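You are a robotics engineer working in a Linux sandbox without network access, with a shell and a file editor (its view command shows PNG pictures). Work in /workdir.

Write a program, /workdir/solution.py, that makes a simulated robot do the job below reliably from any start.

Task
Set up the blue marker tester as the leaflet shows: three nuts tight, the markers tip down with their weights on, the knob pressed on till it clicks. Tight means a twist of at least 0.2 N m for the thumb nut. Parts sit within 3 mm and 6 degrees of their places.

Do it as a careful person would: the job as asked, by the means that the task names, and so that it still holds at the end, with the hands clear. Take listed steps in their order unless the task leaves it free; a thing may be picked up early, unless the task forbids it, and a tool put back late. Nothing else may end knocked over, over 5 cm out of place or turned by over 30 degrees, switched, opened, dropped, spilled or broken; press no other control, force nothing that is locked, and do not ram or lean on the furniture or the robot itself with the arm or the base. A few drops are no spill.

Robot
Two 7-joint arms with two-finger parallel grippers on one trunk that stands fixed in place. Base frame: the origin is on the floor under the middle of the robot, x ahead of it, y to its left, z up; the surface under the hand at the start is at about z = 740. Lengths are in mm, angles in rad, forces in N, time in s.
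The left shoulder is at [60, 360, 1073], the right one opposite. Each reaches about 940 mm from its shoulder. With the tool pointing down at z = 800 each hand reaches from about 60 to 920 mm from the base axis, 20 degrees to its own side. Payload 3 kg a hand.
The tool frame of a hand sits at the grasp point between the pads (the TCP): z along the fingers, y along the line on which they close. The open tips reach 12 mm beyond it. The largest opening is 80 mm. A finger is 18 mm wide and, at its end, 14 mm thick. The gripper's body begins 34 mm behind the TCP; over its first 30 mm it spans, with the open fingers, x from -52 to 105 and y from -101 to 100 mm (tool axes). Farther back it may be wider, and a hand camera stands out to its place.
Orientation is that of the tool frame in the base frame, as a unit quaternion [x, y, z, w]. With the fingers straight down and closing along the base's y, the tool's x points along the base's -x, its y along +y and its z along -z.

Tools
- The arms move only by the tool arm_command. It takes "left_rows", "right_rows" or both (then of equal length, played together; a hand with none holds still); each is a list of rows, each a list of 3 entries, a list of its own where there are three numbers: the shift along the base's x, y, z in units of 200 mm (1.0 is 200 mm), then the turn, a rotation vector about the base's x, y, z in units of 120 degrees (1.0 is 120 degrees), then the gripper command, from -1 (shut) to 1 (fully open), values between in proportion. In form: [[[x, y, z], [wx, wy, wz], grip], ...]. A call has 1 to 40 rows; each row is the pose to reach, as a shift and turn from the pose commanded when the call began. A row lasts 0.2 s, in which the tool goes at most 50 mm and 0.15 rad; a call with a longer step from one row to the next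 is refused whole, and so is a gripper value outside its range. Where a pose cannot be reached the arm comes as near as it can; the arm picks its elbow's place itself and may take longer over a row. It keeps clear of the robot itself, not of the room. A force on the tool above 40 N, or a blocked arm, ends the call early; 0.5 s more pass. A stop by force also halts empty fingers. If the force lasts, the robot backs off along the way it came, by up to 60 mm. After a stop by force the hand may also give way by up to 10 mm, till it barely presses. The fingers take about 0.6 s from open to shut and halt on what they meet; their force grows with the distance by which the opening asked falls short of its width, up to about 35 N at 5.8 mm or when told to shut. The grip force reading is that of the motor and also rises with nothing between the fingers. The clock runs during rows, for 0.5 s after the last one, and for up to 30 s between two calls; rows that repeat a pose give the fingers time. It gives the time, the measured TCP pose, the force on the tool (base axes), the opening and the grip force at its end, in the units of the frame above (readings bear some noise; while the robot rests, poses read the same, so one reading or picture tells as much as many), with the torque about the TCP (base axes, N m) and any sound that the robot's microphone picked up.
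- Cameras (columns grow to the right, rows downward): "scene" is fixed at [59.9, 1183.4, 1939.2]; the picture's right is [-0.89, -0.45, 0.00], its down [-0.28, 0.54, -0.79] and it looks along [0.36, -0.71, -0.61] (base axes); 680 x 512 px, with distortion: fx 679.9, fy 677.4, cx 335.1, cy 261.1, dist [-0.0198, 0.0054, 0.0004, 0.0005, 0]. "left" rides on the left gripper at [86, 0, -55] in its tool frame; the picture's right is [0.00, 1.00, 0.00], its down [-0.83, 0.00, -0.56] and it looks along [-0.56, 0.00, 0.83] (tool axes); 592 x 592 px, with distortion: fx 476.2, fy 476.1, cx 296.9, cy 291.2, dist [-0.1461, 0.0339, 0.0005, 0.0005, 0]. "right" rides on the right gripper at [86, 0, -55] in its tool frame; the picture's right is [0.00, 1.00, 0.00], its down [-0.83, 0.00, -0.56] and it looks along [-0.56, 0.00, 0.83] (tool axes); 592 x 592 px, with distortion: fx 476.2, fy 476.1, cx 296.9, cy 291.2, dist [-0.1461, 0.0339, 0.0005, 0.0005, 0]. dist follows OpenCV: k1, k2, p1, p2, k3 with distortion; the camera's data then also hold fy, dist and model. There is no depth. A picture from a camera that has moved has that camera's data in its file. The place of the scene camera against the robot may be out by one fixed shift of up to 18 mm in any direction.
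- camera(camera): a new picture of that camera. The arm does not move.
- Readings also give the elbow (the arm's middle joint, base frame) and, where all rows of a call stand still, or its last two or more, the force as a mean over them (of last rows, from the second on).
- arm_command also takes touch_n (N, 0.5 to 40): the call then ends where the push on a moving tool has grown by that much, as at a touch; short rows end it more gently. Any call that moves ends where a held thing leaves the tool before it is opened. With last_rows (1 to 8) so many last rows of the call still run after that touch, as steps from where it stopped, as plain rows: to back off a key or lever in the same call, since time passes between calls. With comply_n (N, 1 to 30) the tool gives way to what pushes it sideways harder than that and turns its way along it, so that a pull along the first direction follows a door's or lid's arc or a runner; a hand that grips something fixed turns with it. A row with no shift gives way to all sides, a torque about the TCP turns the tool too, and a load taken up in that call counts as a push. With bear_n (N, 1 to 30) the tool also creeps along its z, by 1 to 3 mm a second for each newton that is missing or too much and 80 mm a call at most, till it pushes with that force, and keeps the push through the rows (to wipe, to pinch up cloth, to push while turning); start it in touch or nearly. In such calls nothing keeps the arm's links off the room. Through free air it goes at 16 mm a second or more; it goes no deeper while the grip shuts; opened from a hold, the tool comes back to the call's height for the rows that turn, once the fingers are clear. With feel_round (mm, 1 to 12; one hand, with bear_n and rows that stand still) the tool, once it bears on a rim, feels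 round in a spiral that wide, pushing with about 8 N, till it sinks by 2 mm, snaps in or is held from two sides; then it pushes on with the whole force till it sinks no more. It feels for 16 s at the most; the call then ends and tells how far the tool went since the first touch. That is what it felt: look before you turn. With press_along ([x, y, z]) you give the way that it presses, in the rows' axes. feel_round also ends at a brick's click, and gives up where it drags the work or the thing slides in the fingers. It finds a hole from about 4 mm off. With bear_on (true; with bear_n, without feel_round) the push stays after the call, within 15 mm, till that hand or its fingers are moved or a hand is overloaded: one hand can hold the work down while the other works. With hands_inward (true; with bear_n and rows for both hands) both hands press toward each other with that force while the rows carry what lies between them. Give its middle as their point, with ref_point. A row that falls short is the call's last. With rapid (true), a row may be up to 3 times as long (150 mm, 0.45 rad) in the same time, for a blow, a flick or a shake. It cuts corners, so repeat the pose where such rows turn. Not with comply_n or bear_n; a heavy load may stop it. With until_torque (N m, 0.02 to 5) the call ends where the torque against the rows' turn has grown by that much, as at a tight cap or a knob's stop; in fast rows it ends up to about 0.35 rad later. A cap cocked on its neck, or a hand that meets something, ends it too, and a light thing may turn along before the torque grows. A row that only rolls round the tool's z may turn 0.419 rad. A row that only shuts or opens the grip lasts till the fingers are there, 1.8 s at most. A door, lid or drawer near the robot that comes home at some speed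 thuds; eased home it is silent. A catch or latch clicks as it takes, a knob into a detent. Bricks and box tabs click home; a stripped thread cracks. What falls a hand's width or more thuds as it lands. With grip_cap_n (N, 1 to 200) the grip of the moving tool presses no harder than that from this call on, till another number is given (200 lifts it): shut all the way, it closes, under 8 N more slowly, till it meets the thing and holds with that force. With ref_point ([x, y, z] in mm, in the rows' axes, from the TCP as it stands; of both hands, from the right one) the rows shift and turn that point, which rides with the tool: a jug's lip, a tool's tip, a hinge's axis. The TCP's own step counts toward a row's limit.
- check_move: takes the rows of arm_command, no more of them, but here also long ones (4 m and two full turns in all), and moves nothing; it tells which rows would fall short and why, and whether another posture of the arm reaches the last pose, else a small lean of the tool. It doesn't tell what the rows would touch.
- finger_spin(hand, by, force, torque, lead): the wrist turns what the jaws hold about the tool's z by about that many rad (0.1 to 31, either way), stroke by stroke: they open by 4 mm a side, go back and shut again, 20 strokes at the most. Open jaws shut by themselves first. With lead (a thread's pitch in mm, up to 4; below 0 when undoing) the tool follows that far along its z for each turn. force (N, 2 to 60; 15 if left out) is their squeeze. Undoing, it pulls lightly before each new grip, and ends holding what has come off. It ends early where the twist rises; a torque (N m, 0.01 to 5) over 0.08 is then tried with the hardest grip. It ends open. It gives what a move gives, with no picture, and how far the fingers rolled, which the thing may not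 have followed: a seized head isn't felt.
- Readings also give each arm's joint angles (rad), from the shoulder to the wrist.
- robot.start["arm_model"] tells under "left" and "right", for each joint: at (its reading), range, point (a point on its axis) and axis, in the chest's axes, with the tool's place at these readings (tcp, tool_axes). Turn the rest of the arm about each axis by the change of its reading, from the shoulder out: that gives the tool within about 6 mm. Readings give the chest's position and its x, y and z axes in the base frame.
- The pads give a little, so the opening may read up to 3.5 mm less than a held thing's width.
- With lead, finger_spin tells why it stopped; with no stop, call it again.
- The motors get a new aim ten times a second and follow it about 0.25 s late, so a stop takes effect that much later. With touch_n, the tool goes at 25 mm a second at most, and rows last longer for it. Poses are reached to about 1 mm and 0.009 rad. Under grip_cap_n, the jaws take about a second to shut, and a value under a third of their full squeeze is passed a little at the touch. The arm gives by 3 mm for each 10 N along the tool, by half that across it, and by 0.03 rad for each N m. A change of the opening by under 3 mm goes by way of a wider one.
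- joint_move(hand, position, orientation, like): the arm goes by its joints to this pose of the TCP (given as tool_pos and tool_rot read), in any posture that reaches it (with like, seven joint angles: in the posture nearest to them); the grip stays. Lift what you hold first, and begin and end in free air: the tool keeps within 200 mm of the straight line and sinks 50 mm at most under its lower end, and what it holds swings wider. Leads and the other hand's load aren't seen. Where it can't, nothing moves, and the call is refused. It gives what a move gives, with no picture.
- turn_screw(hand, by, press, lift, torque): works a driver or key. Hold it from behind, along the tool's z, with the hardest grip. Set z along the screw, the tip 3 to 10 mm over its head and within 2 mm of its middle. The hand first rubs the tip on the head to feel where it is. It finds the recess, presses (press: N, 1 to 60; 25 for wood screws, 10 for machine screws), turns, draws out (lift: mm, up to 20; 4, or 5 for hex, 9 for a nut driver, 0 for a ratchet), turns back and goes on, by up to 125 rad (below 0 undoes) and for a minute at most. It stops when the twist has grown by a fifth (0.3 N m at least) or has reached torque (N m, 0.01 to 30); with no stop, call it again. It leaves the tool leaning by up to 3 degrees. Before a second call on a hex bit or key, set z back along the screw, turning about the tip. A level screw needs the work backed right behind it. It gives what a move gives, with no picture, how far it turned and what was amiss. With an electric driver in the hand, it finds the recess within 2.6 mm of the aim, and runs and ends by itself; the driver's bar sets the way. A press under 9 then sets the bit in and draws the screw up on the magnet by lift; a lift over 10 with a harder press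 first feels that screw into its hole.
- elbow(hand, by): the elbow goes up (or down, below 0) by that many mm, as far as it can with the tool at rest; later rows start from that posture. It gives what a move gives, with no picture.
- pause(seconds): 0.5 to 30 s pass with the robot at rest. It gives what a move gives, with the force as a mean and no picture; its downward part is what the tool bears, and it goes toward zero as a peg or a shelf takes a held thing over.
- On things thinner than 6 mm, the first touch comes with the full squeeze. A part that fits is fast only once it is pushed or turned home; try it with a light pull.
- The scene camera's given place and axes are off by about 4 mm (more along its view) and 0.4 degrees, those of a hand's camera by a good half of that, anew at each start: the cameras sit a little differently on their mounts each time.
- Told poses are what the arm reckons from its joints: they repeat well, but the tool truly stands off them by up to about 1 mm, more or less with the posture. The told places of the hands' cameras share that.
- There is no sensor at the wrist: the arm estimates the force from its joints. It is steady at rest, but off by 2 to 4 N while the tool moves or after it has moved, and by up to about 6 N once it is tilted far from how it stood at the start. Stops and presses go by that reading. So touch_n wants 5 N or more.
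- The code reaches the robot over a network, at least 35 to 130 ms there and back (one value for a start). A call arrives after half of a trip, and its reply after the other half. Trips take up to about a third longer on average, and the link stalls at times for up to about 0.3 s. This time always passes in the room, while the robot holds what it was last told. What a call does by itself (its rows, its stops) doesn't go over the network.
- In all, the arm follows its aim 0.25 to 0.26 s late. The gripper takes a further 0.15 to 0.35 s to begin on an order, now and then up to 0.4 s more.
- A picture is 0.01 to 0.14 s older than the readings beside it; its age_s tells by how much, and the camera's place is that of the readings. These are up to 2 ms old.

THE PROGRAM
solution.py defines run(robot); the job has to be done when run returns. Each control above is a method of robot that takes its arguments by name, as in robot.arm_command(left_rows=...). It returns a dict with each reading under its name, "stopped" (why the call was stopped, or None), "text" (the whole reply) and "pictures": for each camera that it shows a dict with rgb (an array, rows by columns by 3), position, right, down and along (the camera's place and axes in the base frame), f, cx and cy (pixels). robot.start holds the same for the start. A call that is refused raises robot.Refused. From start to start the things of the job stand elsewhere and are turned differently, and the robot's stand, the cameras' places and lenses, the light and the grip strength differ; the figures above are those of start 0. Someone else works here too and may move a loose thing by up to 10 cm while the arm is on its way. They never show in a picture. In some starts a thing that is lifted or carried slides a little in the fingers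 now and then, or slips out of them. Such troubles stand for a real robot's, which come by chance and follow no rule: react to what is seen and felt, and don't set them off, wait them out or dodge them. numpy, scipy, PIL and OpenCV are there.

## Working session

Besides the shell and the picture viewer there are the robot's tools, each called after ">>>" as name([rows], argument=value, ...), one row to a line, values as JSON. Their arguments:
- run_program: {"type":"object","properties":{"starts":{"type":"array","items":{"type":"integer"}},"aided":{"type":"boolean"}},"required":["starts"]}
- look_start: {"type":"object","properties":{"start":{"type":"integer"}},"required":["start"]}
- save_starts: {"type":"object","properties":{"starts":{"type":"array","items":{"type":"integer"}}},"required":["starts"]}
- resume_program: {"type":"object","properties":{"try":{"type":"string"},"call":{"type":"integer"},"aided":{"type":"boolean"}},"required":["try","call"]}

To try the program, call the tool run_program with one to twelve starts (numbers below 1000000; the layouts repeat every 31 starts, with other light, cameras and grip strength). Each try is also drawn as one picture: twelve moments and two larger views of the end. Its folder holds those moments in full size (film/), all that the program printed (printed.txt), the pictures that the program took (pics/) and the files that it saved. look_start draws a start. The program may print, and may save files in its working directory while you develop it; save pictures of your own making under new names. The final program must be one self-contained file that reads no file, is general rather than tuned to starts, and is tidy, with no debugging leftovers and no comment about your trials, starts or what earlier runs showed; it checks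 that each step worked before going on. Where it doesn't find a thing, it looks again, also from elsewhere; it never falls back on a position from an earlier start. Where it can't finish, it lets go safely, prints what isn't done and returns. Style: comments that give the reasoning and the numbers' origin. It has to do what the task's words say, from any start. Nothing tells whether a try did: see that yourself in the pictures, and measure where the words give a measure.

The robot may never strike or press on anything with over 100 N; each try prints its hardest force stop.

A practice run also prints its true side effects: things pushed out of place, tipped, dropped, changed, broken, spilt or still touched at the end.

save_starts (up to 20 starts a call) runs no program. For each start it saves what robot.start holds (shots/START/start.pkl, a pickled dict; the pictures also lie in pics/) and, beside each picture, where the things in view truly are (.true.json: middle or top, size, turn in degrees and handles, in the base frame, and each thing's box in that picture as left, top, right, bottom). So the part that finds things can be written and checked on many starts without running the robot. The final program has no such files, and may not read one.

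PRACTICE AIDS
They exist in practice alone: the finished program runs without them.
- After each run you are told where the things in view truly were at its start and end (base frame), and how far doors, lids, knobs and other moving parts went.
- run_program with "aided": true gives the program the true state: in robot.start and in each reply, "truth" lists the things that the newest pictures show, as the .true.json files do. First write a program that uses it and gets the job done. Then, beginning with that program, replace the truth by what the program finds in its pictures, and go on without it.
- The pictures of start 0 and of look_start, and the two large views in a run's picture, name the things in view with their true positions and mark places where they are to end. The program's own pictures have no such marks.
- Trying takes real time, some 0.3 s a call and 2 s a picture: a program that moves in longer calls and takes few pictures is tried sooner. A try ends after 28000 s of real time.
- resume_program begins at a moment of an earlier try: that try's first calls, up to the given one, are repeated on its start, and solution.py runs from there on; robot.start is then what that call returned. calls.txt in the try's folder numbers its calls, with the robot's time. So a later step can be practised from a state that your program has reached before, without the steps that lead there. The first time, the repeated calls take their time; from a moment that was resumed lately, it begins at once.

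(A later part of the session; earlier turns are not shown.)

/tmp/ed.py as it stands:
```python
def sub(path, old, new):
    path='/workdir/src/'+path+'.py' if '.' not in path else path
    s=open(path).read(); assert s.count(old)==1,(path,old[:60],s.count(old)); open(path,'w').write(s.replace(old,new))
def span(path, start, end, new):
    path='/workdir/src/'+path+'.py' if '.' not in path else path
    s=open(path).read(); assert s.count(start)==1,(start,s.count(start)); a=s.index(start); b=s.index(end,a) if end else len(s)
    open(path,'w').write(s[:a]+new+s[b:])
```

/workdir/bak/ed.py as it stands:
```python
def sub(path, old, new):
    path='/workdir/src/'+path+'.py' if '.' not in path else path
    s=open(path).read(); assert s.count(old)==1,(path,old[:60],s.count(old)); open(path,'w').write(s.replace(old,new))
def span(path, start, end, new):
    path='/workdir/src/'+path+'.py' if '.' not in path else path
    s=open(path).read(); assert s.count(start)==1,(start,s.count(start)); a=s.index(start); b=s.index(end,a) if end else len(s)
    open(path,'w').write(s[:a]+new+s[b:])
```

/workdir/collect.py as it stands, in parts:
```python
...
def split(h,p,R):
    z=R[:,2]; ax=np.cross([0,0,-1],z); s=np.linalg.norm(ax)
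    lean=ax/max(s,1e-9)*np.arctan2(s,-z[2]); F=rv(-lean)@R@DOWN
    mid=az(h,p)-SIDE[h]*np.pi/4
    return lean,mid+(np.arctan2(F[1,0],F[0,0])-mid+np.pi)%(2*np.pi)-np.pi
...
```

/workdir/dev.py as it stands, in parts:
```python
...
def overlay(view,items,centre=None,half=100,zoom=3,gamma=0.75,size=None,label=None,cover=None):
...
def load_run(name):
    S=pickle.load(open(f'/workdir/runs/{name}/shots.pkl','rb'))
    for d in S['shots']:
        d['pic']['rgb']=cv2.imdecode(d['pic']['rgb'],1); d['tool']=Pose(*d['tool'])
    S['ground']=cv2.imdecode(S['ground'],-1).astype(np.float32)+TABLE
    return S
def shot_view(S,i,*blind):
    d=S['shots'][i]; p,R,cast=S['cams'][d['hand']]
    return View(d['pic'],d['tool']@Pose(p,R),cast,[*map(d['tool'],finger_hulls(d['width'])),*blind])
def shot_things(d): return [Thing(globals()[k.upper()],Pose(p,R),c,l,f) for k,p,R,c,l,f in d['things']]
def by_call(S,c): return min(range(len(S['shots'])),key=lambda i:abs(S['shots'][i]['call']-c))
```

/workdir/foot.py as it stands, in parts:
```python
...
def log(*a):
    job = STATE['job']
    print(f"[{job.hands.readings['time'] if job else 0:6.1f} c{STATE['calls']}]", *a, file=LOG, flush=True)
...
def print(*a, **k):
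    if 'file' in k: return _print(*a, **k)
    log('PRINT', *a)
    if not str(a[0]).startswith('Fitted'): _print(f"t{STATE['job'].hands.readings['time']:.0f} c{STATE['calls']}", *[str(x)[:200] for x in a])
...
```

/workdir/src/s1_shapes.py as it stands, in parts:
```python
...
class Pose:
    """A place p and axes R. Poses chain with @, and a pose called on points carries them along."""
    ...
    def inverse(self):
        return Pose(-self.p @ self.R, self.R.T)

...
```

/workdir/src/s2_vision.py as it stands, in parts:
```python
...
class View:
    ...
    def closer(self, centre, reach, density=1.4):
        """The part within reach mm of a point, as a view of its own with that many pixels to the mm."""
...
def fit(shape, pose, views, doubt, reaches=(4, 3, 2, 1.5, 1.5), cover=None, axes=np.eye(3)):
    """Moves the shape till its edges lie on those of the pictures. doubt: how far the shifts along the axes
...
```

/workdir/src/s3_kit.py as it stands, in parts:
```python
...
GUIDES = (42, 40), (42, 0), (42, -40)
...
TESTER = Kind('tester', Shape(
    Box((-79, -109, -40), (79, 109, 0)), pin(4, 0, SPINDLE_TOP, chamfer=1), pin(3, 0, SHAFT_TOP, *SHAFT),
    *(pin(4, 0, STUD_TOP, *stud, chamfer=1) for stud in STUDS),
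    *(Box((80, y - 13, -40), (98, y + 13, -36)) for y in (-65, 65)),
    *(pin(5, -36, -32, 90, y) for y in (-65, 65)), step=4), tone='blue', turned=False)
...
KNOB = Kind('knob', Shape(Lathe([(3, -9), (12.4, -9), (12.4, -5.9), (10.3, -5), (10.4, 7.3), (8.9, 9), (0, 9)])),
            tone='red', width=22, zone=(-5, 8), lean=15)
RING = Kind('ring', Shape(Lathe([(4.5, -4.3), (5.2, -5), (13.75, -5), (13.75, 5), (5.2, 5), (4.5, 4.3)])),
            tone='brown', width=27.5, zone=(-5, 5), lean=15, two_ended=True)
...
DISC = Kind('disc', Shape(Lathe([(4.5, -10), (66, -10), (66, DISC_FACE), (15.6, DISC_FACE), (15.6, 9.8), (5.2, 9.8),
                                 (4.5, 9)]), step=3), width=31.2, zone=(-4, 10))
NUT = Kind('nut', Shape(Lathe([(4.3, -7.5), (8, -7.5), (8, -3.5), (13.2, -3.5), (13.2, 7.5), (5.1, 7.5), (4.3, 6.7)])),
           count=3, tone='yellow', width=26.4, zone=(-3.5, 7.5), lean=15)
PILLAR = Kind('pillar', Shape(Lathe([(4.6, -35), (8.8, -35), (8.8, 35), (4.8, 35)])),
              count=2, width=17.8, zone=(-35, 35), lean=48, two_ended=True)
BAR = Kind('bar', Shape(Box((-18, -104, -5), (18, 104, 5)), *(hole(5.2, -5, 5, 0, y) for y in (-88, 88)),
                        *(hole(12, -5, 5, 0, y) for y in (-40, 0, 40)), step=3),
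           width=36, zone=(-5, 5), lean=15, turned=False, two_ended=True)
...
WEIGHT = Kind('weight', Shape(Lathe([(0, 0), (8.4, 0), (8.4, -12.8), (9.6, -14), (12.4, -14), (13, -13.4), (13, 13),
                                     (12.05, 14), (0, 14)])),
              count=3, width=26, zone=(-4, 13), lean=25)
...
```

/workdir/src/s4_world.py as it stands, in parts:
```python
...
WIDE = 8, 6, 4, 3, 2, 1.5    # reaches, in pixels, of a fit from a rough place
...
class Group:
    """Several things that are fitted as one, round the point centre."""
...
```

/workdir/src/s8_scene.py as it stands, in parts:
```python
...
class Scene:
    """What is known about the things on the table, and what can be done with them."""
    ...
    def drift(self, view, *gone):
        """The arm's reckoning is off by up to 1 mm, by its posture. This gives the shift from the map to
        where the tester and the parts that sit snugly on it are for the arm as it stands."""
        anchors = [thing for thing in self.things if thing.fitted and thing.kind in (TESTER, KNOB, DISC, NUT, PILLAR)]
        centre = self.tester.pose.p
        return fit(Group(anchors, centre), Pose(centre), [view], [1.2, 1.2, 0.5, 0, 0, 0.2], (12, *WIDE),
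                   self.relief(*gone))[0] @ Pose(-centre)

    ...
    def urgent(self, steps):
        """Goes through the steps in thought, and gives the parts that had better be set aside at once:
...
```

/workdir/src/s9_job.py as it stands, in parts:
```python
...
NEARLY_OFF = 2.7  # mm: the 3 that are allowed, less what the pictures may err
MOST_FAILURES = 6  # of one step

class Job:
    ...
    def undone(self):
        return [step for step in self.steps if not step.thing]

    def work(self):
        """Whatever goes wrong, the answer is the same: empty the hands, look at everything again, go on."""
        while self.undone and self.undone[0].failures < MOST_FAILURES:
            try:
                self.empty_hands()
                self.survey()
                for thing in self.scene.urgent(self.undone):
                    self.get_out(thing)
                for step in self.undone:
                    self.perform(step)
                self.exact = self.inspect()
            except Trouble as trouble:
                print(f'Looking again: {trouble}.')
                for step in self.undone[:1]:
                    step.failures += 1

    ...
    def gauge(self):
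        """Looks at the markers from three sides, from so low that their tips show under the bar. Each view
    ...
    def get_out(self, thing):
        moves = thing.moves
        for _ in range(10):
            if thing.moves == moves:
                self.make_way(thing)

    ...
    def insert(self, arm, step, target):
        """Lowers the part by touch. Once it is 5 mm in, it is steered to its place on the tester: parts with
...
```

```bash
cd /workdir; export OMP_NUM_THREADS=1; python - <<'E'
import sys; sys.path.insert(0,'/tmp')
from ed import *
sub('s9_job','''                for thing in self.scene.urgent(self.undone):
                    self.get_out(thing)
''','''                # What can't be got out early may come free once more parts are off the table.
                for thing in self.scene.urgent(self.undone) if self.undone[0].failures < MOST_FAILURES / 2 else ():
                    self.get_out(thing)
''')
sub('s9_job','MOST_FAILURES = 6','MOST_FAILURES = 8')
E
for s in 18 12; do grep -m1 ' tester \[' runs/037_start$s/log.txt; awk '/STEP the left weight/{f=1} f' runs/037_start$s/log.txt | grep 'PRINT G\|views, unseen\|levering\|TAKE' | cut -c1-200 | head -24; done; cat /tmp/g1.py
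```

```text
    tester [749.8 -88.8 780. ] T0.0
[1049.1 c422] gauge: 3 views, unseen [] (0.8s)
[1049.1 c422] PRINT G c +0.6 -0.0 | t -1.6 -0.2 | t +0.0 -0.0 | t -0.8 +0.8
[1049.1 c422] TAKE weight [ 539.1 -133.8  754. ] T0.0 right price 1.4 pitch -6 at [0.  0.  5.7] open 40 pick [ 539.1 -133.8  759.7] lean 6 yaw 67 place [791.8 -48.8 933.7] lean 6 yaw 90
[1069.5 c433] levering: [[0.49, -0.01, 1.2], [-1.62, -0.29, 1.2], [0.49, -0.01, 1.2], [-2.05, -0.15, 1.2]] (0.0s)
[1078.3 c441] TAKE weight [614.8 230.6 754. ] T0.0 right price 1.5 pitch -10 at [0.  0.  6.2] open 40 pick [614.8 230.6 760.2] lean 10 yaw 68 place [791.8 -88.8 934.2] lean 10 yaw 90
[1098.1 c452] levering: [[0.64, -0.01, 1.2], [4.1, -0.19, 1.2], [0.64, -0.01, 1.2], [-1.91, -0.01, 1.2]] (0.0s)
[1107.4 c460] TAKE weight [925.5 205.5 754. ] T0.0 left price 12.1 pitch -37 at [ 0.  0. 19.] open 40 pick [925.5 205.5 773. ] lean 37 yaw 338 place [536. 200. 773.] lean 37 yaw 300
[1136.5 c474] TAKE weight [536.5 199.2 754. ] T0.0 right price 1.0 pitch 0 at [0.  0.  4.8] open 40 pick [536.5 199.2 758.8] lean 0 yaw 97 place [ 791.8 -128.8  932.8] lean 0 yaw 60
[1160.9 c486] levering: [[0.79, -0.01, 1.2], [-0.74, 1.59, 1.2], [0.79, -0.01, 1.2], [-1.68, 0.64, 1.2]] (0.0s)
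[1182.1 c500] gauge: 3 views, unseen [] (1.3s)
[1182.1 c500] PRINT G c +0.7 +0.1 | t -0.3 -0.8 w -2.5 -0.2 =2.6 | t -0.5 -0.6 w -2.6 +0.1 =2.7 | t -0.5 +0.2 w -2.7 -0.0 =2.7
[1182.1 c500] TAKE weight [ 789.1 -128.8  927.4] T1.1 right price 2.4 pitch 0 at [ 0.  0. 16.] open 40 pick [ 788.8 -128.9  943.4] lean 1 yaw 60 place [ 791.8 -128.8  944. ] lean 0 yaw 67
[1200.8 c511] levering: [[0.89, 0.12, 1.2], [-1.18, 0.72, 1.2], [0.89, 0.12, 1.2], [-1.65, -0.04, 1.2]] (0.0s)
[1225.2 c527] gauge: 3 views, unseen [] (1.3s)
[1225.2 c527] PRINT G c +0.7 +0.1 | t -0.3 -0.8 w -2.5 -0.1 =2.7 | t -0.5 -0.6 w -2.6 +0.1 =2.8 | t +0.1 -0.2 w -3.0 -0.5 =3.1
[1225.2 c527] TAKE weight [789.3 -49.  926.9] T1.1 right price 3.2 pitch -3 at [ 0.   0.  16.5] open 40 pick [789.1 -48.8 943.4] lean 3 yaw 60 place [791.8 -48.8 944.5] lean 3 yaw 60
[1243.2 c538] levering: [[0.55, 0.14, 1.2], [0.45, -2.23, 1.2], [0.55, 0.14, 1.2], [-1.63, -1.17, 1.2]] (0.0s)
[1251.3 c546] TAKE weight [789.2 -88.7 927. ] T1.0 right price 2.5 pitch 0 at [ 0.  0. 16.] open 40 pick [789.  -88.5 943. ] lean 1 yaw 105 place [791.8 -88.8 944. ] lean 0 yaw 75
[1267.1 c557] levering: [[0.69, 0.14, 1.2], [-0.5, -1.74, 1.2], [0.69, 0.14, 1.2], [-1.67, -0.82, 1.2]] (0.0s)
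[1275.2 c565] TAKE weight [ 788.8 -129.3  927.3] T1.4 right price 2.5 pitch 0 at [ 0.  0. 16.] open 40 pick [ 788.4 -129.3  943.3] lean 1 yaw 67 place [ 791.8 -128.8  944. ] lean 0 yaw 67
[1289.8 c576] levering: [[0.84, 0.14, 1.2], [3.99, -0.95, 1.2], [0.84, 0.14, 1.2], [-1.64, -0.46, 1.2]] (0.0s)
[1311.5 c590] gauge: 3 views, unseen [] (1.3s)
[1311.5 c590] PRINT G c +0.8 +0.1 | t -0.5 -0.3 w -2.5 -1.6 =3.1 | t -0.4 -0.7 w -2.8 -0.6 =2.9 | t -0.5 -0.0 w -2.6 -0.2 =2.6
[1311.5 c590] TAKE weight [789.3 -50.4 927.2] T1.1 right price 3.0 pitch -3 at [ 0.   0.  16.5] open 40 pick [789.  -50.5 943.6] lean 4 yaw 60 place [791.8 -48.8 944.5] lean 3 yaw 52
    tester [749.5 -39.9 780. ] T0.0
[1078.6 c466] gauge: 3 views, unseen [] (0.8s)
[1078.6 c466] PRINT G c +0.4 -0.0 | t -1.0 +0.2 | t -1.2 -0.3 | t -1.5 +1.1
[1078.6 c466] TAKE weight [561.3  12.3 754. ] T0.0 left price 1.6 pitch -10 at [0.  0.  3.7] open 40 pick [561.3  12.3 757.7] lean 10 yaw 278 place [791.7  -0.  931.7] lean 10 yaw 300
[1101.7 c478] levering: [[0.37, -0.01, 1.2], [-1.67, 0.65, 1.2], [0.37, -0.01, 1.2], [-2.17, 0.28, 1.2]] (0.0s)
[1110.7 c486] TAKE weight [488.7  32.7 754. ] T0.0 right price 1.4 pitch -6 at [0.  0.  9.7] open 40 pick [488.7  32.7 763.7] lean 6 yaw 90 place [791.5 -40.  937.7] lean 6 yaw 52
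[1132.6 c498] levering: [[0.42, -0.01, 1.2], [-1.64, -0.57, 1.2], [0.42, -0.01, 1.2], [-2.11, -0.26, 1.2]] (0.0s)
[1141.3 c506] TAKE weight [519.  103.8 754. ] T0.0 right price 1.0 pitch -3 at [0.  0.  5.3] open 40 pick [519.  103.8 759.3] lean 3 yaw 90 place [791.4 -80.  933.3] lean 3 yaw 75
[1160.4 c517] levering: [[0.48, -0.01, 1.2], [-1.19, 1.37, 1.2], [0.48, -0.01, 1.2], [-1.9, 0.9, 1.2]] (0.0s)
[1181.6 c531] gauge: 3 views, unseen [] (1.3s)
[1181.6 c531] PRINT G c +0.5 -0.0 | t -0.8 +0.1 w -3.4 -1.0 =3.6 | t -0.0 -0.9 w -3.7 -0.4 =3.8 | t -1.1 +0.4 w -2.4 -1.4 =2.9
[1181.6 c531] TAKE weight [788.2  -1.  927.6] T0.6 right price 3.5 pitch -10 at [ 0.   0.  17.4] open 40 pick [788.1  -1.  945. ] lean 10 yaw 60 place [791.7  -0.  945.4] lean 10 yaw 52
[1199.7 c542] levering: [[0.51, -0.01, 1.2], [-1.61, 0.2, 1.2], [0.51, -0.01, 1.2], [-2.04, 0.1, 1.2]] (0.0s)
[1208.2 c550] TAKE weight [787.8 -40.5 927.6] T1.0 right price 3.3 pitch -6 at [ 0.   0.  16.9] open 40 pick [787.5 -40.5 944.4] lean 7 yaw 67 place [791.5 -40.  944.9] lean 6 yaw 75
[1222.3 c561] levering: [[0.49, -0.01, 1.2], [2.58, -2.05, 1.2], [0.49, -0.01, 1.2], [-1.73, -1.26, 1.2]] (0.0s)
[1230.2 c569] TAKE weight [789.  -81.4 927.5] T1.1 right price 2.5 pitch 0 at [ 0.  0. 16.] open 40 pick [788.8 -81.7 943.5] lean 1 yaw 67 place [791.4 -80.  944. ] lean 0 yaw 67
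[1244.0 c580] levering: [[0.48, -0.01, 1.2], [-1.47, 0.9, 1.2], [0.48, -0.01, 1.2], [-2.03, 0.45, 1.2]] (0.0s)
[1265.6 c594] gauge: 3 views, unseen [] (1.4s)
[1265.6 c594] PRINT G c +0.5 +0.1 | t -0.4 -0.2 w -3.2 -0.1 =3.3 | t -0.5 -0.7 w -3.3 -1.4 =3.6 | t +0.1 -0.2 w -3.2 +0.2 =3.2
[1265.6 c594] TAKE weight [788.4  -0.1 927.7] T1.0 right price 3.5 pitch -10 at [ 0.   0.  17.4] open 40 pick [788.1  -0.1 945.1] lean 11 yaw 52 place [791.7  -0.  945.4] lean 10 yaw 52
[1282.8 c605] levering: [[0.51, 0.09, 1.2], [1.53, -2.52, 1.2], [0.51, 0.09, 1.2], [-1.96, -0.55, 1.2]] (0.0s)
[1291.1 c613] TAKE weight [788.3 -41.5 927.6] T0.9 right price 3.2 pitch -6 at [ 0.   0.  16.9] open 40 pick [788.1 -41.7 944.5] lean 7 yaw 67 place [791.5 -40.  944.9] lean 6 yaw 75
[1305.3 c624] levering: [[0.5, 0.09, 1.2], [-0.03, -2.19, 1.2], [0.5, 0.09, 1.2], [-1.81, -1.0, 1.2]] (0.0s)
[1313.2 c632] TAKE weight [788.2 -79.8 927.5] T1.5 right price 2.6 pitch 0 at [ 0.  0. 16.] open 40 pick [787.8 -79.8 943.5] lean 1 yaw 60 place [791.4 -80.  944. ] lean 0 yaw 67
[1327.4 c643] levering: [[0.49, 0.09, 1.2], [3.93, 0.25, 1.2], [0.49, 0.09, 1.2], [-1.93, -0.7, 1.2]] (0.0s)
import sys,re; sys.path.insert(0,'/tmp')
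from bundle import *
def gauge(S,js,six=True):
    d=S['shots'][js[0]]; sc=Scene(); sc.things=[t for t in shot_things(d) if t.fitted]; sc.ground=S['ground']; sc.tester=sc.things[0]; T=sc.tester.pose
    views=[shot_view(S,j) for j in js]
    for v in views: v.camera=sc.drift(v).inverse()@v.camera
    free=[t for t in sc.things if t.kind in (BAR,MARKER,WEIGHT)]
    for t in free:
        near=[v.closer(t.pose.p,t.kind.size+20,2.2) for v in views]
        cover=Cover([o for o in sc.things if o is not t and o.kind not in (RING,TESTER,KNOB)]) if six else sc.relief(t)
        doubt={BAR:[.6,.6,.2,0,0,.3],MARKER:[2,2,.2,2,2,0],WEIGHT:[3,3,.3,2,2,0]}[t.kind]
        t.pose,t.score=fit(t.kind.shape,t.pose,near,doubt,(12,*WIDE),cover)
    bar=free[0]; out=[]
    for g in GUIDES:
        G=T([*g,0]); near=lambda k: min((t for t in free if t.kind is k),key=lambda t:np.linalg.norm((t.pose.p-G)[:2]),default=None)
        f=lambda p:'%+.1f %+.1f'%tuple((p-G)[:2]); m=near(MARKER); w=near(WEIGHT)
        out.append(f't {f(m.pose([0,0,-66]))} s{m.score:.2f}'+(f' w {f(w.pose.p)} s{w.score:.2f}' if w else ''))
    print('c %+.1f %+.1f |'%tuple((bar.pose.p-T([42,0,0]))[:2]),' | '.join(out))
if __name__=='__main__':
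  S=load_run('028_start3')
  for b in (51,65):
    for sub in ((0,1,2,3,4),(2,4),(0,3),(0,2,4)):
        print(sub,end=' '); gauge(S,[b+k for k in sub])
```

```bash
cd /workdir; export OMP_NUM_THREADS=1; cat > /tmp/g2.py <<'E'
import sys,re; sys.path.insert(0,'/workdir')
from dev import *
def gauges(name):
    S=load_run(name); L=open(f'/workdir/runs/{name}/log.txt').read().split('\n'); out=[]
    for l in L:
        m=re.match(r'\[.* c(\d+)\] PRINT G (.*)',l)
        if m and ' w ' in m[2]:
            j=by_call(S,int(m[1])); out.append((j,m[2]))
    return S,out
def truth(S,j):
    T={t['name']:t for k in (j-2,j-1,j) for t in S['shots'][k]['truth']}
    te=[t for n,t in T.items() if 'tester' in n and 'blue' in n or n=='marker tester'] or [t for n,t in T.items() if 'tester' in n]
    return T,te
if __name__=='__main__':
  for name in sys.argv[1:]:
    S,G=gauges(name)
    for j,txt in G:
        T,te=truth(S,j); c=min((np.array(t.get('top',t.get('centre'))[:2]) for t in te),key=lambda p:np.linalg.norm(p-S['shots'][j]['things'][0][1][:2]))
        def tr(key,g,z):
            t=min((t for n,t in T.items() if key in n and 'centre' in t),key=lambda t:np.linalg.norm(np.array(t['centre'])-[*(c+g),z]))
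            return '%+.0f %+.0f'%tuple(np.array(t['centre'][:2])-c-g)
        print(name[-7:],S['shots'][j]['hand'][0],txt); print('     truth c',tr('bridge bar',GUIDES[1],855),*[f"| b {tr('guide bush',g,859)} m {tr('test marker',g,862)} w {tr('load weight',g,928)}" for g in GUIDES])
E
python /tmp/g2.py 037_start18 037_start12
```

```text
Traceback (most recent call last):
  File "/tmp/g2.py", line 18, in <module>
    T,te=truth(S,j); c=min((np.array(t.get('top',t.get('centre'))[:2]) for t in te),key=lambda p:np.linalg.norm(p-S['shots'][j]['things'][0][1][:2]))
                       ~~~^^^^^^^^^^^^^^^^^^^^^^^^^^^^^^^^^^^^^^^^^^^^^^^^^^^^^^^^^^^^^^^^^^^^^^^^^^^^^^^^^^^^^^^^^^^^^^^^^^^^^^^^^^^^^^^^^^^^^^^^^^^
ValueError: min() iterable argument is empty
```

```bash
cd /workdir; export OMP_NUM_THREADS=1; python - <<'E'
import sys; sys.path.insert(0,'/tmp')
from g2 import *
S,G=gauges('037_start18')
for t in S['shots'][G[0][0]]['truth']: print({k:v for k,v in t.items() if k not in('box','boxes')})
print([t['name'] for t in S['shots'][3]['truth']])
E
```

```text
{'name': 'thrust ring', 'centre': [750.0, -89.0, 785.0], 'size': [28.0, 27.0, 10.0], 'yaw': 177.0, 'tilt': 0, 'foot_top_z': [780.0, 790.0]}
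{'name': 'test disc', 'centre': [750.0, -90.0, 800.0], 'size': [132.0, 132.0, 20.0], 'yaw': 74.0, 'tilt': 0, 'foot_top_z': [790.0, 810.0]}
{'name': 'pillar', 'centre': [792.0, -178.0, 815.0], 'size': [18.0, 17.0, 70.0], 'yaw': -151.0, 'tilt': 0, 'foot_top_z': [780.0, 850.0]}
{'name': 'pillar', 'centre': [792.0, -2.0, 815.0], 'size': [18.0, 17.0, 70.0], 'yaw': 173.0, 'tilt': 0, 'foot_top_z': [780.0, 850.0]}
{'name': 'bridge bar', 'centre': [792.0, -90.0, 855.0], 'size': [208.0, 36.0, 10.0], 'yaw': -90.0, 'tilt': 0, 'foot_top_z': [850.0, 860.0]}
{'name': 'guide bush', 'centre': [792.0, -130.0, 859.0], 'size': [28.0, 27.0, 30.0], 'yaw': 50.0, 'tilt': 0, 'foot_top_z': [844.0, 874.0]}
{'name': 'test marker', 'centre': [791.0, -50.0, 862.0], 'size': [16.0, 16.0, 132.0], 'yaw': -28.0, 'tilt': 1, 'foot_top_z': [796.0, 928.0]}
{'name': 'load weight', 'centre': [790.0, -130.0, 928.0], 'size': [26.0, 26.0, 28.0], 'yaw': -109.0, 'tilt': 1, 'foot_top_z': [913.0, 942.0]}
{'name': 'guide bush', 'centre': [792.0, -50.0, 859.0], 'size': [28.0, 27.0, 30.0], 'yaw': -124.0, 'tilt': 0, 'foot_top_z': [844.0, 874.0]}
{'name': 'test marker', 'centre': [791.0, -90.0, 862.0], 'size': [16.0, 16.0, 132.0], 'yaw': -91.0, 'tilt': 1, 'foot_top_z': [796.0, 928.0]}
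{'name': 'load weight', 'centre': [790.0, -90.0, 928.0], 'size': [26.0, 26.0, 28.0], 'yaw': 153.0, 'tilt': 1, 'foot_top_z': [913.0, 942.0]}
{'name': 'guide bush', 'centre': [792.0, -90.0, 859.0], 'size': [28.0, 27.0, 30.0], 'yaw': -89.0, 'tilt': 0, 'foot_top_z': [844.0, 874.0]}
{'name': 'test marker', 'centre': [791.0, -130.0, 862.0], 'size': [16.0, 16.0, 132.0], 'yaw': -38.0, 'tilt': 1, 'foot_top_z': [796.0, 928.0]}
{'name': 'load weight', 'centre': [790.0, -50.0, 928.0], 'size': [26.0, 26.0, 28.0], 'yaw': -112.0, 'tilt': 1, 'foot_top_z': [913.0, 942.0]}
{'name': 'thumb nut', 'centre': [750.0, -90.0, 817.0], 'size': [27.0, 26.0, 15.0], 'yaw': -105.0, 'tilt': 0, 'foot_top_z': [810.0, 825.0]}
{'name': 'thumb nut', 'centre': [792.0, -2.0, 867.0], 'size': [27.0, 26.0, 15.0], 'yaw': 36.0, 'tilt': 0, 'foot_top_z': [860.0, 875.0]}
['thrust ring', 'test disc', 'pillar', 'pillar', 'bridge bar', 'guide bush', 'test marker', 'load weight', 'guide bush', 'test marker', 'load weight', 'guide bush', 'test marker', 'load weight', 'thumb nut', 'thumb nut']
```

```bash
cd /workdir; export OMP_NUM_THREADS=1; cat > /tmp/g2.py <<'E'
import sys,re; sys.path.insert(0,'/workdir')
from dev import *
def gauges(name):
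    S=load_run(name); L=open(f'/workdir/runs/{name}/log.txt').read().split('\n'); out=[]
    for l in L:
        m=re.match(r'\[.* c(\d+)\] PRINT G (.*)',l)
        if m and m[2].count(' w ')==3:
            j=by_call(S,int(m[1])); out.append((j,m[2]))
    return S,out
def truth(S,j):
    c=np.round(S['shots'][j]['things'][0][1][:2]/10)*10; T=[t for k in (j-2,j-1,j) for t in S['shots'][k]['truth']]
    def tr(key,g,z):
        t=min((t for t in T if key in t['name']),key=lambda t:np.linalg.norm(np.array(t['centre'])-[*(c+g),z]))
        return np.array(t['centre'][:2])-c-g
    return tr('bridge bar',GUIDES[1],855),np.array([[tr(k,g,z) for k,z in (('guide bush',859),('test marker',862),('load weight',928))] for g in GUIDES])
if __name__=='__main__':
  for name in sys.argv[1:]:
    S,G=gauges(name); E=[]
    for j,txt in G:
        c,t=truth(S,j); w=np.array(re.findall(r' w (\S+) (\S+)',txt),float); E.append(w-t[:,2])
        if len(sys.argv)<4: print(txt); print('     truth c',c,*[f"| b {a[0]} m {a[1]} w {a[2]}" for a in t])
    if G: print(name,S['shots'][j]['hand'],S['shots'][j]['things'][0][1][:2],len(G),'mean err',np.mean(E,(0,1)),'c',G[0][1][:12],c)
E
python /tmp/g2.py 037_start18 037_start12;  python /tmp/g2.py $(cd runs; ls -d 03[67]_*)
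```

```text
c +0.7 +0.1 | t -0.3 -0.8 w -2.5 -0.2 =2.6 | t -0.5 -0.6 w -2.6 +0.1 =2.7 | t -0.5 +0.2 w -2.7 -0.0 =2.7
     truth c [0. 0.] | b [0. 0.] m [-1.  0.] w [-2.  0.] | b [0. 0.] m [-1.  0.] w [-2.  0.] | b [0. 0.] m [-1.  0.] w [-2.  0.]
c +0.7 +0.1 | t -0.3 -0.8 w -2.5 -0.1 =2.7 | t -0.5 -0.6 w -2.6 +0.1 =2.8 | t +0.1 -0.2 w -3.0 -0.5 =3.1
     truth c [0. 0.] | b [0. 0.] m [-1.  0.] w [-2.  0.] | b [0. 0.] m [-1.  0.] w [-2.  0.] | b [0. 0.] m [-1.  0.] w [-3.  0.]
c +0.8 +0.1 | t -0.5 -0.3 w -2.5 -1.6 =3.1 | t -0.4 -0.7 w -2.8 -0.6 =2.9 | t -0.5 -0.0 w -2.6 -0.2 =2.6
     truth c [0. 0.] | b [0. 0.] m [-1. -1.] w [-2. -1.] | b [0. 0.] m [-1.  0.] w [-2.  0.] | b [0. 0.] m [-1.  0.] w [-2.  0.]
c +0.8 -0.0 | t -0.2 -0.1 w -3.2 -1.4 =3.6 | t +0.3 -0.7 w -2.9 -1.0 =3.1 | t -0.5 -0.0 w -2.8 -0.4 =3.0
     truth c [0. 0.] | b [0. 0.] m [-1.  0.] w [-3. -1.] | b [0. 0.] m [-1.  0.] w [-2. -1.] | b [0. 0.] m [-1.  0.] w [-2.  0.]
c +0.7 +0.2 | t +0.1 +0.1 w -2.7 -2.0 =3.4 | t +0.3 -0.5 w -3.1 +0.1 =3.2 | t -0.4 -0.0 w -2.8 -1.1 =3.1
     truth c [0. 0.] | b [0. 0.] m [-1.  0.] w [-2. -1.] | b [0. 0.] m [-1.  0.] w [-3.  1.] | b [0. 0.] m [-1.  0.] w [-2. -1.]
c +0.8 +0.1 | t -1.0 -0.5 w -1.3 +1.4 =2.1 | t -0.0 -0.4 w -2.4 -2.4 =3.4 | t +0.2 +0.2 w -2.7 -1.2 =3.0
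     truth c [0. 0.] | b [0. 0.] m [0. 1.] w [-1.  2.] | b [0. 0.] m [-1. -1.] w [-2. -2.] | b [0. 0.] m [-1.  0.] w [-2. -1.]
c +0.8 +0.1 | t -1.0 -0.6 w -0.3 +1.7 =2.0 | t +0.2 +0.6 w -3.0 -2.0 =3.7 | t -0.6 -1.2 w -2.7 +0.3 =2.8
     truth c [0. 0.] | b [0. 0.] m [0. 1.] w [0. 2.] | b [0. 0.] m [-1.  0.] w [-3. -1.] | b [0. 0.] m [-1.  0.] w [-2.  0.]
037_start18 right [749.81 -88.79] 7 mean err [-0.51 -0.33] c c +0.7 +0.1  [0. 0.]
c +0.5 -0.0 | t -0.8 +0.1 w -3.4 -1.0 =3.6 | t -0.0 -0.9 w -3.7 -0.4 =3.8 | t -1.1 +0.4 w -2.4 -1.4 =2.9
     truth c [ 0. -1.] | b [-1.  0.] m [-1.  0.] w [-3. -1.] | b [-1. -1.] m [-1. -1.] w [-3.  0.] | b [-1.  0.] m [-1. -1.] w [-2. -2.]
c +0.5 +0.1 | t -0.4 -0.2 w -3.2 -0.1 =3.3 | t -0.5 -0.7 w -3.3 -1.4 =3.6 | t +0.1 -0.2 w -3.2 +0.2 =3.2
     truth c [ 0. -1.] | b [-1.  0.] m [-1.  0.] w [-3.  0.] | b [-1. -1.] m [-1. -1.] w [-3. -1.] | b [-1.  0.] m [-1.  0.] w [-3.  0.]
c +0.5 +0.2 | t +0.1 +0.1 w -3.6 -1.5 =3.9 | t -0.2 -0.6 w -3.9 -0.9 =4.0 | t -1.5 -0.6 w +1.6 -2.6 =3.1
     truth c [ 0. -1.] | b [ 0. -1.] m [-1. -1.] w [-3. -1.] | b [-1. -1.] m [-1. -1.] w [-3. -1.] | b [ 0. -1.] m [ 1. -2.] w [ 2. -3.]
c +0.5 +0.2 | t -1.1 -1.5 w -2.2 +1.3 =2.6 | t +0.1 -0.4 w -4.0 -0.3 =4.1 | t -1.6 -0.2 w +0.9 -3.0 =3.2
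     truth c [ 0. -1.] | b [-1. -1.] m [-1.  0.] w [-2.  1.] | b [-1. -1.] m [-1. -1.] w [-4.  0.] | b [ 0. -1.] m [ 0. -2.] w [ 1. -3.]
c +0.5 +0.1 | t -1.0 -1.4 w -2.1 +1.3 =2.5 | t -0.8 -1.3 w -0.7 -2.8 =2.9 | t -1.5 -0.2 w +1.5 -2.6 =3.1
     truth c [ 0. -1.] | b [-1. -1.] m [-1.  0.] w [-2.  2.] | b [ 0. -1.] m [ 0. -2.] w [ 0. -3.] | b [ 0. -1.] m [ 1. -2.] w [ 2. -3.]
c +0.5 +0.0 | t -1.2 -1.5 w -2.0 +1.5 =2.5 | t -0.9 -1.1 w -2.8 -2.0 =3.4 | t -1.5 -0.2 w +2.9 -1.4 =3.2
     truth c [ 0. -1.] | b [-1. -1.] m [-1.  0.] w [-2.  2.] | b [-1. -1.] m [-1. -1.] w [-2. -2.] | b [ 0. -1.] m [ 1. -1.] w [ 3. -2.]
c +0.5 +0.2 | t -1.3 -1.4 w -2.0 +1.5 =2.5 | t -0.8 -0.9 w -2.9 -0.9 =3.0 | t -1.5 -0.2 w +1.6 +1.1 =2.0
     truth c [ 0. -1.] | b [-1. -1.] m [-1.  0.] w [-2.  2.] | b [-1. -1.] m [-1. -1.] w [-2. -1.] | b [0. 0.] m [0. 0.] w [2. 1.]
037_start12 right [749.53 -39.9 ] 7 mean err [-0.38 -0.02] c c +0.5 -0.0  [ 0. -1.]
036_start3 right [700.   -90.18] 5 mean err [-0.13 -0.41] c c -0.3 -0.5  [0. 0.]
037_start12 right [749.53 -39.9 ] 7 mean err [-0.38 -0.02] c c +0.5 -0.0  [ 0. -1.]
037_start13 right [ 700.42 -139.66] 1 mean err [ 0.17 -0.27] c c -0.4 -0.1  [0. 0.]
037_start18 right [749.81 -88.79] 7 mean err [-0.51 -0.33] c c +0.7 +0.1  [0. 0.]
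037_start19 right [ 750.06 -139.84] 2 mean err [-0.22 -0.42] c c +0.2 -0.3  [0. 0.]
037_start23 right [ 750.21 -139.48] 2 mean err [-0.3  -0.32] c c +0.1 -0.3  [0. 0.]
037_start29 right [ 750.42 -139.99] 2 mean err [ 0.03 -0.05] c c +0.2 -0.2  [0. 0.]
037_start4 left [700.02   9.88] 1 mean err [ 0.23 -0.1 ] c c +0.4 +0.2  [0. 0.]
037_start5 right [ 699.17 -189.83] 1 mean err [-0.33 -0.23] c c -0.1 -0.3  [0. 0.]
037_start7 right [700.7  -89.99] 4 mean err [-0.05 -0.57] c c -0.0 -0.1  [0. 0.]
```

```bash
cd /workdir; export OMP_NUM_THREADS=1; cat > /tmp/g3.py <<'E'
import sys,re; sys.path.insert(0,'/tmp')
from g2 import *
name=sys.argv[1]; S,G=gauges(name); j=G[0][0]
d=S['shots'][j+1] if j+1<len(S['shots']) else S['shots'][j]; sc=Scene(); sc.things=[t for t in shot_things(d)]; sc.ground=S['ground']; sc.tester=sc.things[0]
print([(t['name'][:9],t['centre'][:2]) for t in S['shots'][j]['truth'] if t['name'] in('thumb nut','pillar','thrust ring','test disc')])
ims=[]
for k in (j-2,j-1,j):
    v=shot_view(S,k); dr=sc.drift(v); print(v.eye,dr(sc.tester.pose.p)-sc.tester.pose.p,dr.yaw); v.camera=dr.inverse()@v.camera
    fitted=[t for t in sc.things if t.fitted]
    ims.append(overlay(v,[(t.kind.shape,t.pose) for t in fitted if t.kind in (TESTER,BAR,WEIGHT,PILLAR,NUT,DISC)],size=900,cover=Group(fitted[1:])))
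    bar=next(t for t in fitted if t.kind is BAR)
    pose,s=fit(BAR.shape,bar.pose,[v.closer(bar.pose.p,BAR.size+20,2.2)],[0.6,0.6,0.2,0,0,0.3],(12,*WIDE),Group(set(fitted[1:])-{bar})); print('  bar',pose.p-sc.tester.pose([42,0,75]),s)
Image.fromarray(np.hstack(ims[:2])).save('/workdir/v/w1.png')
E
python /tmp/g3.py 037_start12
```

```text
[('thrust ri', [750.0, -40.0]), ('test disc', [750.0, -40.0]), ('pillar', [792.0, -128.0]), ('pillar', [792.0, 48.0]), ('thumb nut', [792.0, 48.0]), ('thumb nut', [750.0, -40.0])]
[ 832.69  -85.13 1014.  ] [ 0.09  0.15 -0.13] 0.019138720322046263
  bar [ 0.52  0.14 -0.26] 0.7218564171000958
[ 652.27 -136.47 1014.14] [ 0.12 -0.65 -0.3 ] -0.03823539324362043
  bar [ 0.22 -0.04 -0.27] 0.5101473280032263
[ 652.67   56.55 1013.05] [-0.67  0.14 -0.33] 0.033731617570120616
  bar [ 0.34 -0.05 -0.27] 0.5056320673864353
```

View /workdir/v/w1.png

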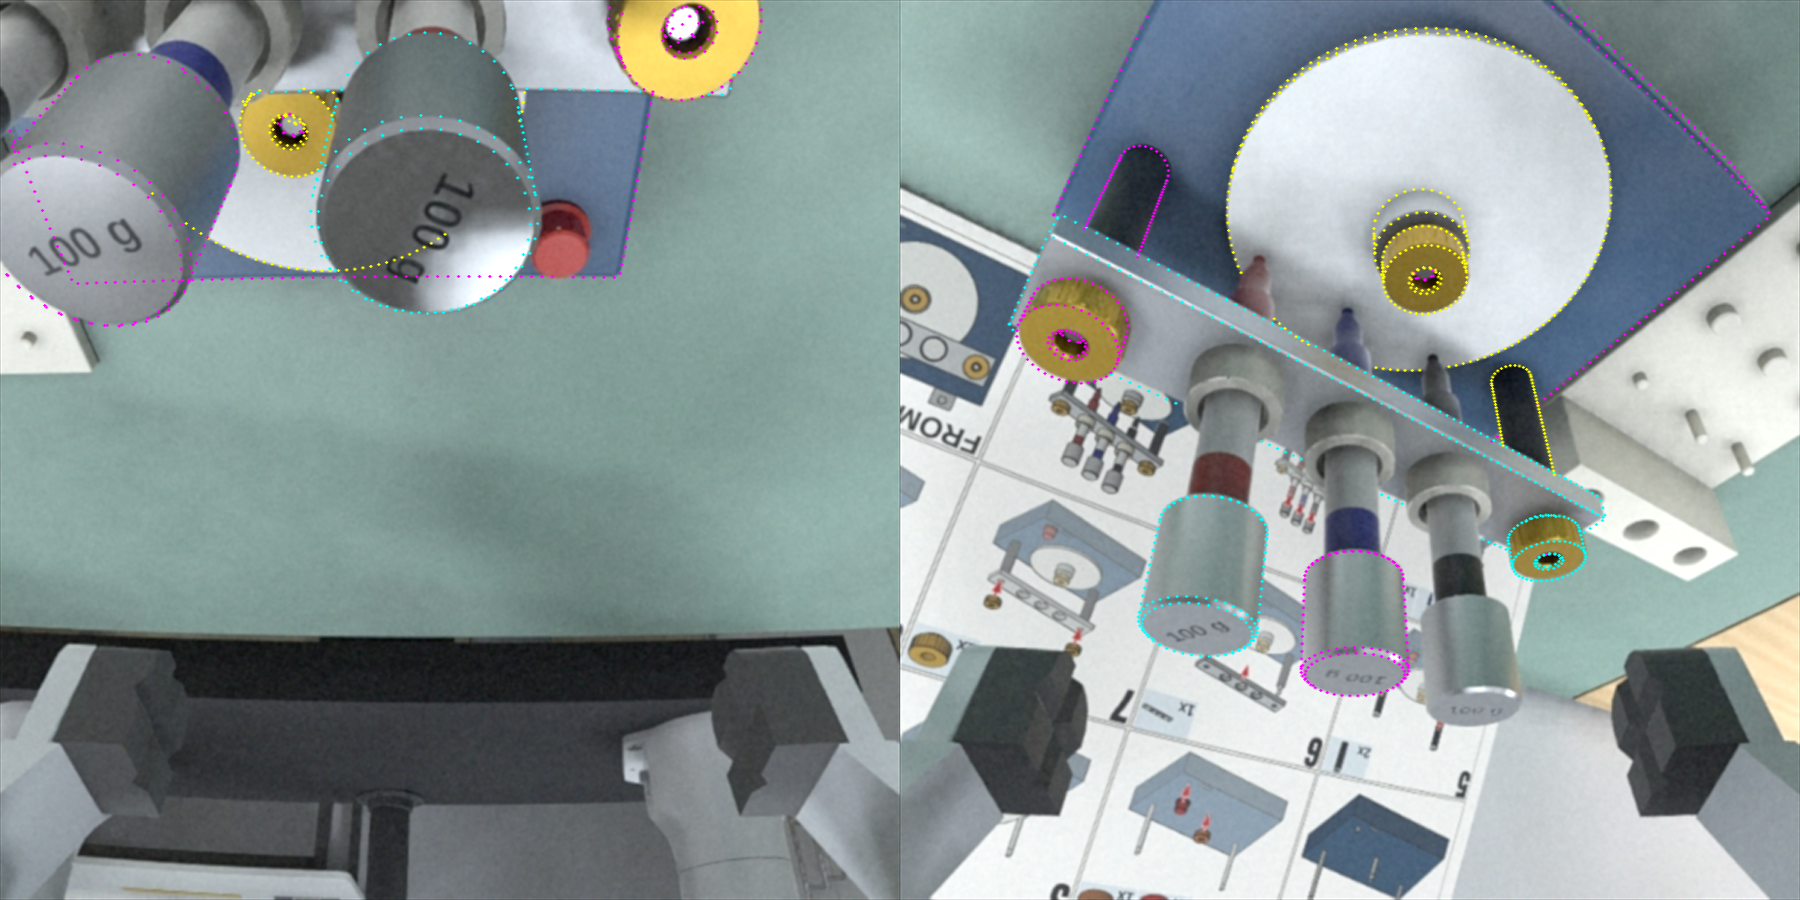

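```bash
cd /workdir; export OMP_NUM_THREADS=1; cat > /tmp/g4.py <<'E'
import sys,re; sys.path.insert(0,'/tmp')
from g2 import *
def setup(S,j):
    d=S['shots'][j]; sc=Scene(); sc.things=[t for t in shot_things(d)]; sc.ground=S['ground']; sc.tester=sc.things[0]; return sc
def drift(sc,view,tilt):
    anchors = [t for t in sc.things if t.fitted and t.kind in (TESTER, KNOB, DISC, NUT, PILLAR)]
    centre = sc.tester.pose.p
    cover=Group([t for t in sc.things if t.fitted and t not in anchors and t.kind is not RING])
    return fit(Group(anchors, centre), Pose(centre), [view], [1.2, 1.2, 0.5+tilt*2, tilt, tilt, 0.2], (12, *WIDE), cover)[0] @ Pose(-centre)
def measure(S,j,mode):
    sc=setup(S,j); ks=(j-2,j-1,j)
    if 'n' in mode: ks=ks[1:]
    views=[shot_view(S,k) for k in ks]
    for v in views: v.camera=(drift(sc,v,0.3) if 't' in mode else drift(sc,v,0) if 'x' in mode else sc.drift(v)).inverse()@v.camera
    sc.gauge(views); T=sc.tester.pose
    W=np.array([min((t.pose.p for t in sc.things if t.kind is WEIGHT),key=lambda p:np.linalg.norm(p-T([*g,148])))-T([*g,148]) for g in GUIDES])
    fitted=[t for t in sc.things if t.fitted][1:]
    N=[fit(NUT.shape,t.pose,[v.closer(t.pose.p,35,2.2) for v in views],[1,1,.3,0,0,0],WIDE,Group(set(fitted)-{t}))[0].p-t.pose.p for t in fitted if t.kind is NUT and t.pose.p[2]>850]
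    bar=next(t for t in fitted if t.kind is BAR).pose.p-T([42,0,75])
    return W,np.mean(N,0),bar
if __name__=='__main__':
  for name in sorted(os.path.basename(p) for p in glob.glob('/workdir/runs/03[67]_*')):
    S,G=gauges(name)
    if not G: continue
    line=name[-7:]+' %d x%.0f'%(len(G),S['shots'][G[0][0]]['things'][0][1][0])
    for mode in sys.argv[1:]:
        R=[measure(S,j,mode) for j,_ in G[:4]]; tr=[truth(S,j)[1][:,2] for j,_ in G[:4]]
        e=np.mean([r[0]-np.c_[t,[0]*3] for r,t in zip(R,tr)],(0,1)); f=lambda a:' '.join('%+.2f'%x for x in a)
        line+=f" |{mode}| w {f(e)} n {f(np.mean([r[1] for r in R],0))} c {f(np.mean([r[2] for r in R],0)[:2])}"
    print(line,flush=True)
E
sed -i 's/^import sys,re;/import sys,re,os;/' /tmp/g4.py; python /tmp/g4.py a x > /tmp/o1.txt & python /tmp/g4.py t tn > /tmp/o2.txt; wait; cat /tmp/o1.txt /tmp/o2.txt; grep -n 'def steady' -A16 src/s4_world.py
```

```text
_start3 5 x700 |a| w -0.13 -0.37 -0.13 n -0.03 -0.02 -0.04 c -0.33 -0.53 |x| w -0.18 -0.33 -0.14 n -0.06 +0.00 -0.06 c -0.36 -0.54
start12 7 x750 |a| w -0.46 -0.00 -0.48 n -0.31 +0.03 -0.16 c +0.49 +0.10 |x| w -0.38 +0.07 -0.53 n -0.25 +0.11 -0.20 c +0.49 +0.08
start13 1 x700 |a| w +0.14 -0.26 +0.21 n +0.13 +0.11 +0.08 c -0.36 -0.12 |x| w +0.18 -0.21 +0.25 n +0.09 +0.14 +0.13 c -0.36 -0.08
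start18 7 x750 |a| w -0.55 -0.29 -0.86 n -0.60 +0.06 -0.20 c +0.74 +0.09 |x| w -0.61 -0.31 -0.89 n -0.62 -0.03 -0.22 c +0.71 +0.05
start19 2 x750 |a| w -0.18 -0.44 -0.08 n -0.08 -0.08 -0.02 c +0.24 -0.27 |x| w -0.21 -0.43 -0.09 n -0.12 -0.06 -0.00 c +0.23 -0.26
start23 2 x750 |a| w -0.30 -0.33 +0.13 n -0.05 +0.04 +0.07 c +0.12 -0.29 |x| w -0.34 -0.35 +0.16 n -0.08 +0.04 +0.11 c +0.09 -0.34
start29 2 x750 |a| w +0.01 -0.06 +0.01 n -0.15 +0.08 +0.02 c +0.21 -0.28 |x| w +0.03 -0.05 +0.01 n -0.14 +0.09 +0.02 c +0.27 -0.27
_start4 1 x700 |a| w +0.23 -0.08 -0.42 n -0.06 +0.07 -0.06 c +0.36 +0.17 |x| w +0.28 -0.04 -0.46 n -0.07 +0.10 -0.11 c +0.37 +0.08
_start5 1 x699 |a| w -0.37 -0.25 +0.03 n +0.15 -0.03 -0.07 c -0.12 -0.35 |x| w -0.35 -0.18 +0.04 n +0.15 +0.04 +0.02 c -0.20 -0.27
_start7 4 x701 |a| w -0.07 -0.57 +0.17 n +0.01 +0.06 +0.05 c +0.00 -0.22 |x| w -0.13 -0.60 +0.20 n -0.06 +0.04 +0.11 c -0.09 -0.26
_start3 5 x700 |t| w -0.17 -0.29 -0.09 n -0.04 +0.02 -0.03 c -0.34 -0.54 |tn| w -0.11 -0.33 -0.17 n -0.00 -0.00 -0.06 c -0.06 -0.56
start12 7 x750 |t| w -0.13 -0.00 -0.29 n -0.08 +0.10 -0.11 c +0.54 -0.23 |tn| w -0.03 +0.16 -0.31 n -0.09 +0.14 -0.10 c +0.51 -0.24
start13 1 x700 |t| w +0.21 -0.20 +0.14 n +0.09 +0.13 +0.07 c -0.38 -0.06 |tn| w +0.21 -0.19 +0.12 n +0.15 +0.30 +0.04 c -0.07 -0.05
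start18 7 x750 |t| w -0.49 -0.41 -0.63 n -0.43 -0.03 -0.14 c +0.86 -0.15 |tn| w -0.50 -0.28 -0.63 n -0.38 -0.03 -0.15 c +0.70 -0.15
start19 2 x750 |t| w -0.21 -0.40 -0.08 n -0.13 -0.05 +0.02 c +0.22 -0.27 |tn| w -0.30 -0.50 -0.11 n -0.08 -0.10 -0.01 c +0.48 -0.32
start23 2 x750 |t| w -0.32 -0.39 +0.10 n -0.11 -0.00 +0.07 c +0.07 -0.34 |tn| w -0.30 -0.40 +0.06 n -0.01 +0.09 +0.01 c +0.35 -0.36
start29 2 x750 |t| w +0.13 -0.02 +0.05 n -0.07 +0.12 +0.00 c +0.26 -0.19 |tn| w +0.10 +0.04 +0.03 n -0.06 +0.20 +0.01 c +0.48 -0.24
_start4 1 x700 |t| w +0.23 -0.12 -0.39 n -0.04 +0.07 -0.08 c +0.43 +0.33 |tn| w +0.09 -0.24 -0.27 n -0.06 +0.09 -0.06 c +0.87 +0.37
_start5 1 x699 |t| w -0.39 -0.19 +0.07 n +0.08 +0.02 +0.01 c -0.26 -0.30 |tn| w -0.41 -0.19 +0.06 n +0.12 +0.01 -0.03 c +0.16 -0.29
_start7 4 x701 |t| w -0.07 -0.60 +0.09 n -0.03 +0.04 +0.03 c -0.04 -0.29 |tn| w -0.14 -0.57 +0.11 n -0.02 +0.06 +0.03 c +0.14 -0.34
113:def steady(views, things, cover):
114-    """Cameras point about 0.2 degrees off, which is 1.5 mm from the height of a survey. Each view is
115-    turned till the known things lie right in it, so that the views agree about the small parts."""
116-    for view in views:
117-        off = fit(Group(things, view.eye), Pose(view.eye), [view], [0.4, 0.4, 0.4, 0.2, 0.2, 0.2], (4, 3, 2, 1.5), cover)[0]
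118-        view.camera = Pose(view.eye) @ off.inverse() @ view.camera
119-
120-
121-def blue_maps(views):
122-    seen, blue = tone_map(views, 'blue', TABLE - TESTER.bottom)
123-    share = blue / np.maximum(seen, 1)
124-    return share, 1 - share
125-
126-
127-def mat_maps(views):
128-    """The cells that are covered by something, and those where some view shows the bare mat."""
129-    seen, mat = tone_map(views, 'mat', TABLE + 8)
```

```bash
cd /workdir; export OMP_NUM_THREADS=1; cat > /tmp/g5.py <<'E'
import sys,re,os; sys.path.insert(0,'/tmp')
from g2 import *
for name in sorted(os.path.basename(p) for p in glob.glob('/workdir/runs/03[67]_*')):
    L=open(f'/workdir/runs/{name}/log.txt').read(); out=[]
    for blk in L.split('STEP ')[1:]:
        if 'bush' in blk.split('\n')[0]:
            m=re.findall(r'sight: goal \[(.*?)\] mouth \[(.*?)\]',blk)
            if m: out.append((np.array(m[-1][1].split(),float)-np.array(m[-1][0].split(),float))[:2])
    g=re.search(r'PRINT G (c \S+ \S+)',L)
    if out and g: print(name,np.array(out).round(1).tolist(),np.mean(out,0),g[1])
S,G=gauges('037_start12'); j=G[0][0]
ims=[]
d=S['shots'][j+1]; sc=Scene(); sc.things=shot_things(d); sc.ground=S['ground']; sc.tester=sc.things[0]; fitted=[t for t in sc.things if t.fitted]
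bar=next(t for t in fitted if t.kind is BAR)
for k,at in ((j-1,[-18,-70,0]),(j,[-18,70,0]),(j-1,[-18,-100,0])):
    v=shot_view(S,k); v.camera=sc.drift(v).inverse()@v.camera; P=sc.tester.pose@Pose([42,0,75])
    ims.append(overlay(v,[(BAR.shape,P)],P(at),half=45,size=600,cover=Group(set(fitted[1:])-{bar})))
Image.fromarray(np.hstack(ims)).save('/workdir/v/w1.png')
E
python /tmp/g5.py
```

```text
037_start12 [[0.4, -0.6], [0.1, -0.2], [-0.1, -0.5]] [ 0.13 -0.43] c +0.4 -0.0
037_start13 [[0.0, -0.4], [0.1, -0.5], [0.2, -0.3]] [ 0.1 -0.4] c -0.4 -0.1
037_start16 [[-0.1, -0.7], [0.0, -0.4], [-0.3, -0.4]] [-0.13 -0.5 ] c -0.4 -0.4
037_start18 [[0.2, -0.7], [0.5, -0.7], [0.6, -0.8]] [ 0.43 -0.73] c +0.6 -0.0
037_start19 [[0.4, 0.0], [0.3, -0.1], [0.2, -0.2]] [ 0.3 -0.1] c +0.0 -0.2
037_start23 [[0.3, -0.2], [0.2, -0.2], [0.1, -0.1]] [ 0.2  -0.17] c +0.0 -0.2
037_start29 [[0.4, -0.2], [0.1, -0.2], [0.2, -0.3]] [ 0.23 -0.23] c +0.2 -0.2
037_start4 [[0.6, 0.1], [0.3, 0.3], [-0.1, 0.7]] [0.27 0.37] c +0.4 +0.2
037_start5 [[0.3, -0.5], [0.0, -0.5], [0.0, -0.5]] [ 0.1 -0.5] c -0.1 -0.3
037_start7 [[0.6, -0.4], [0.1, -0.2], [0.1, -0.2]] [ 0.27 -0.27] c -0.1 -0.2
```

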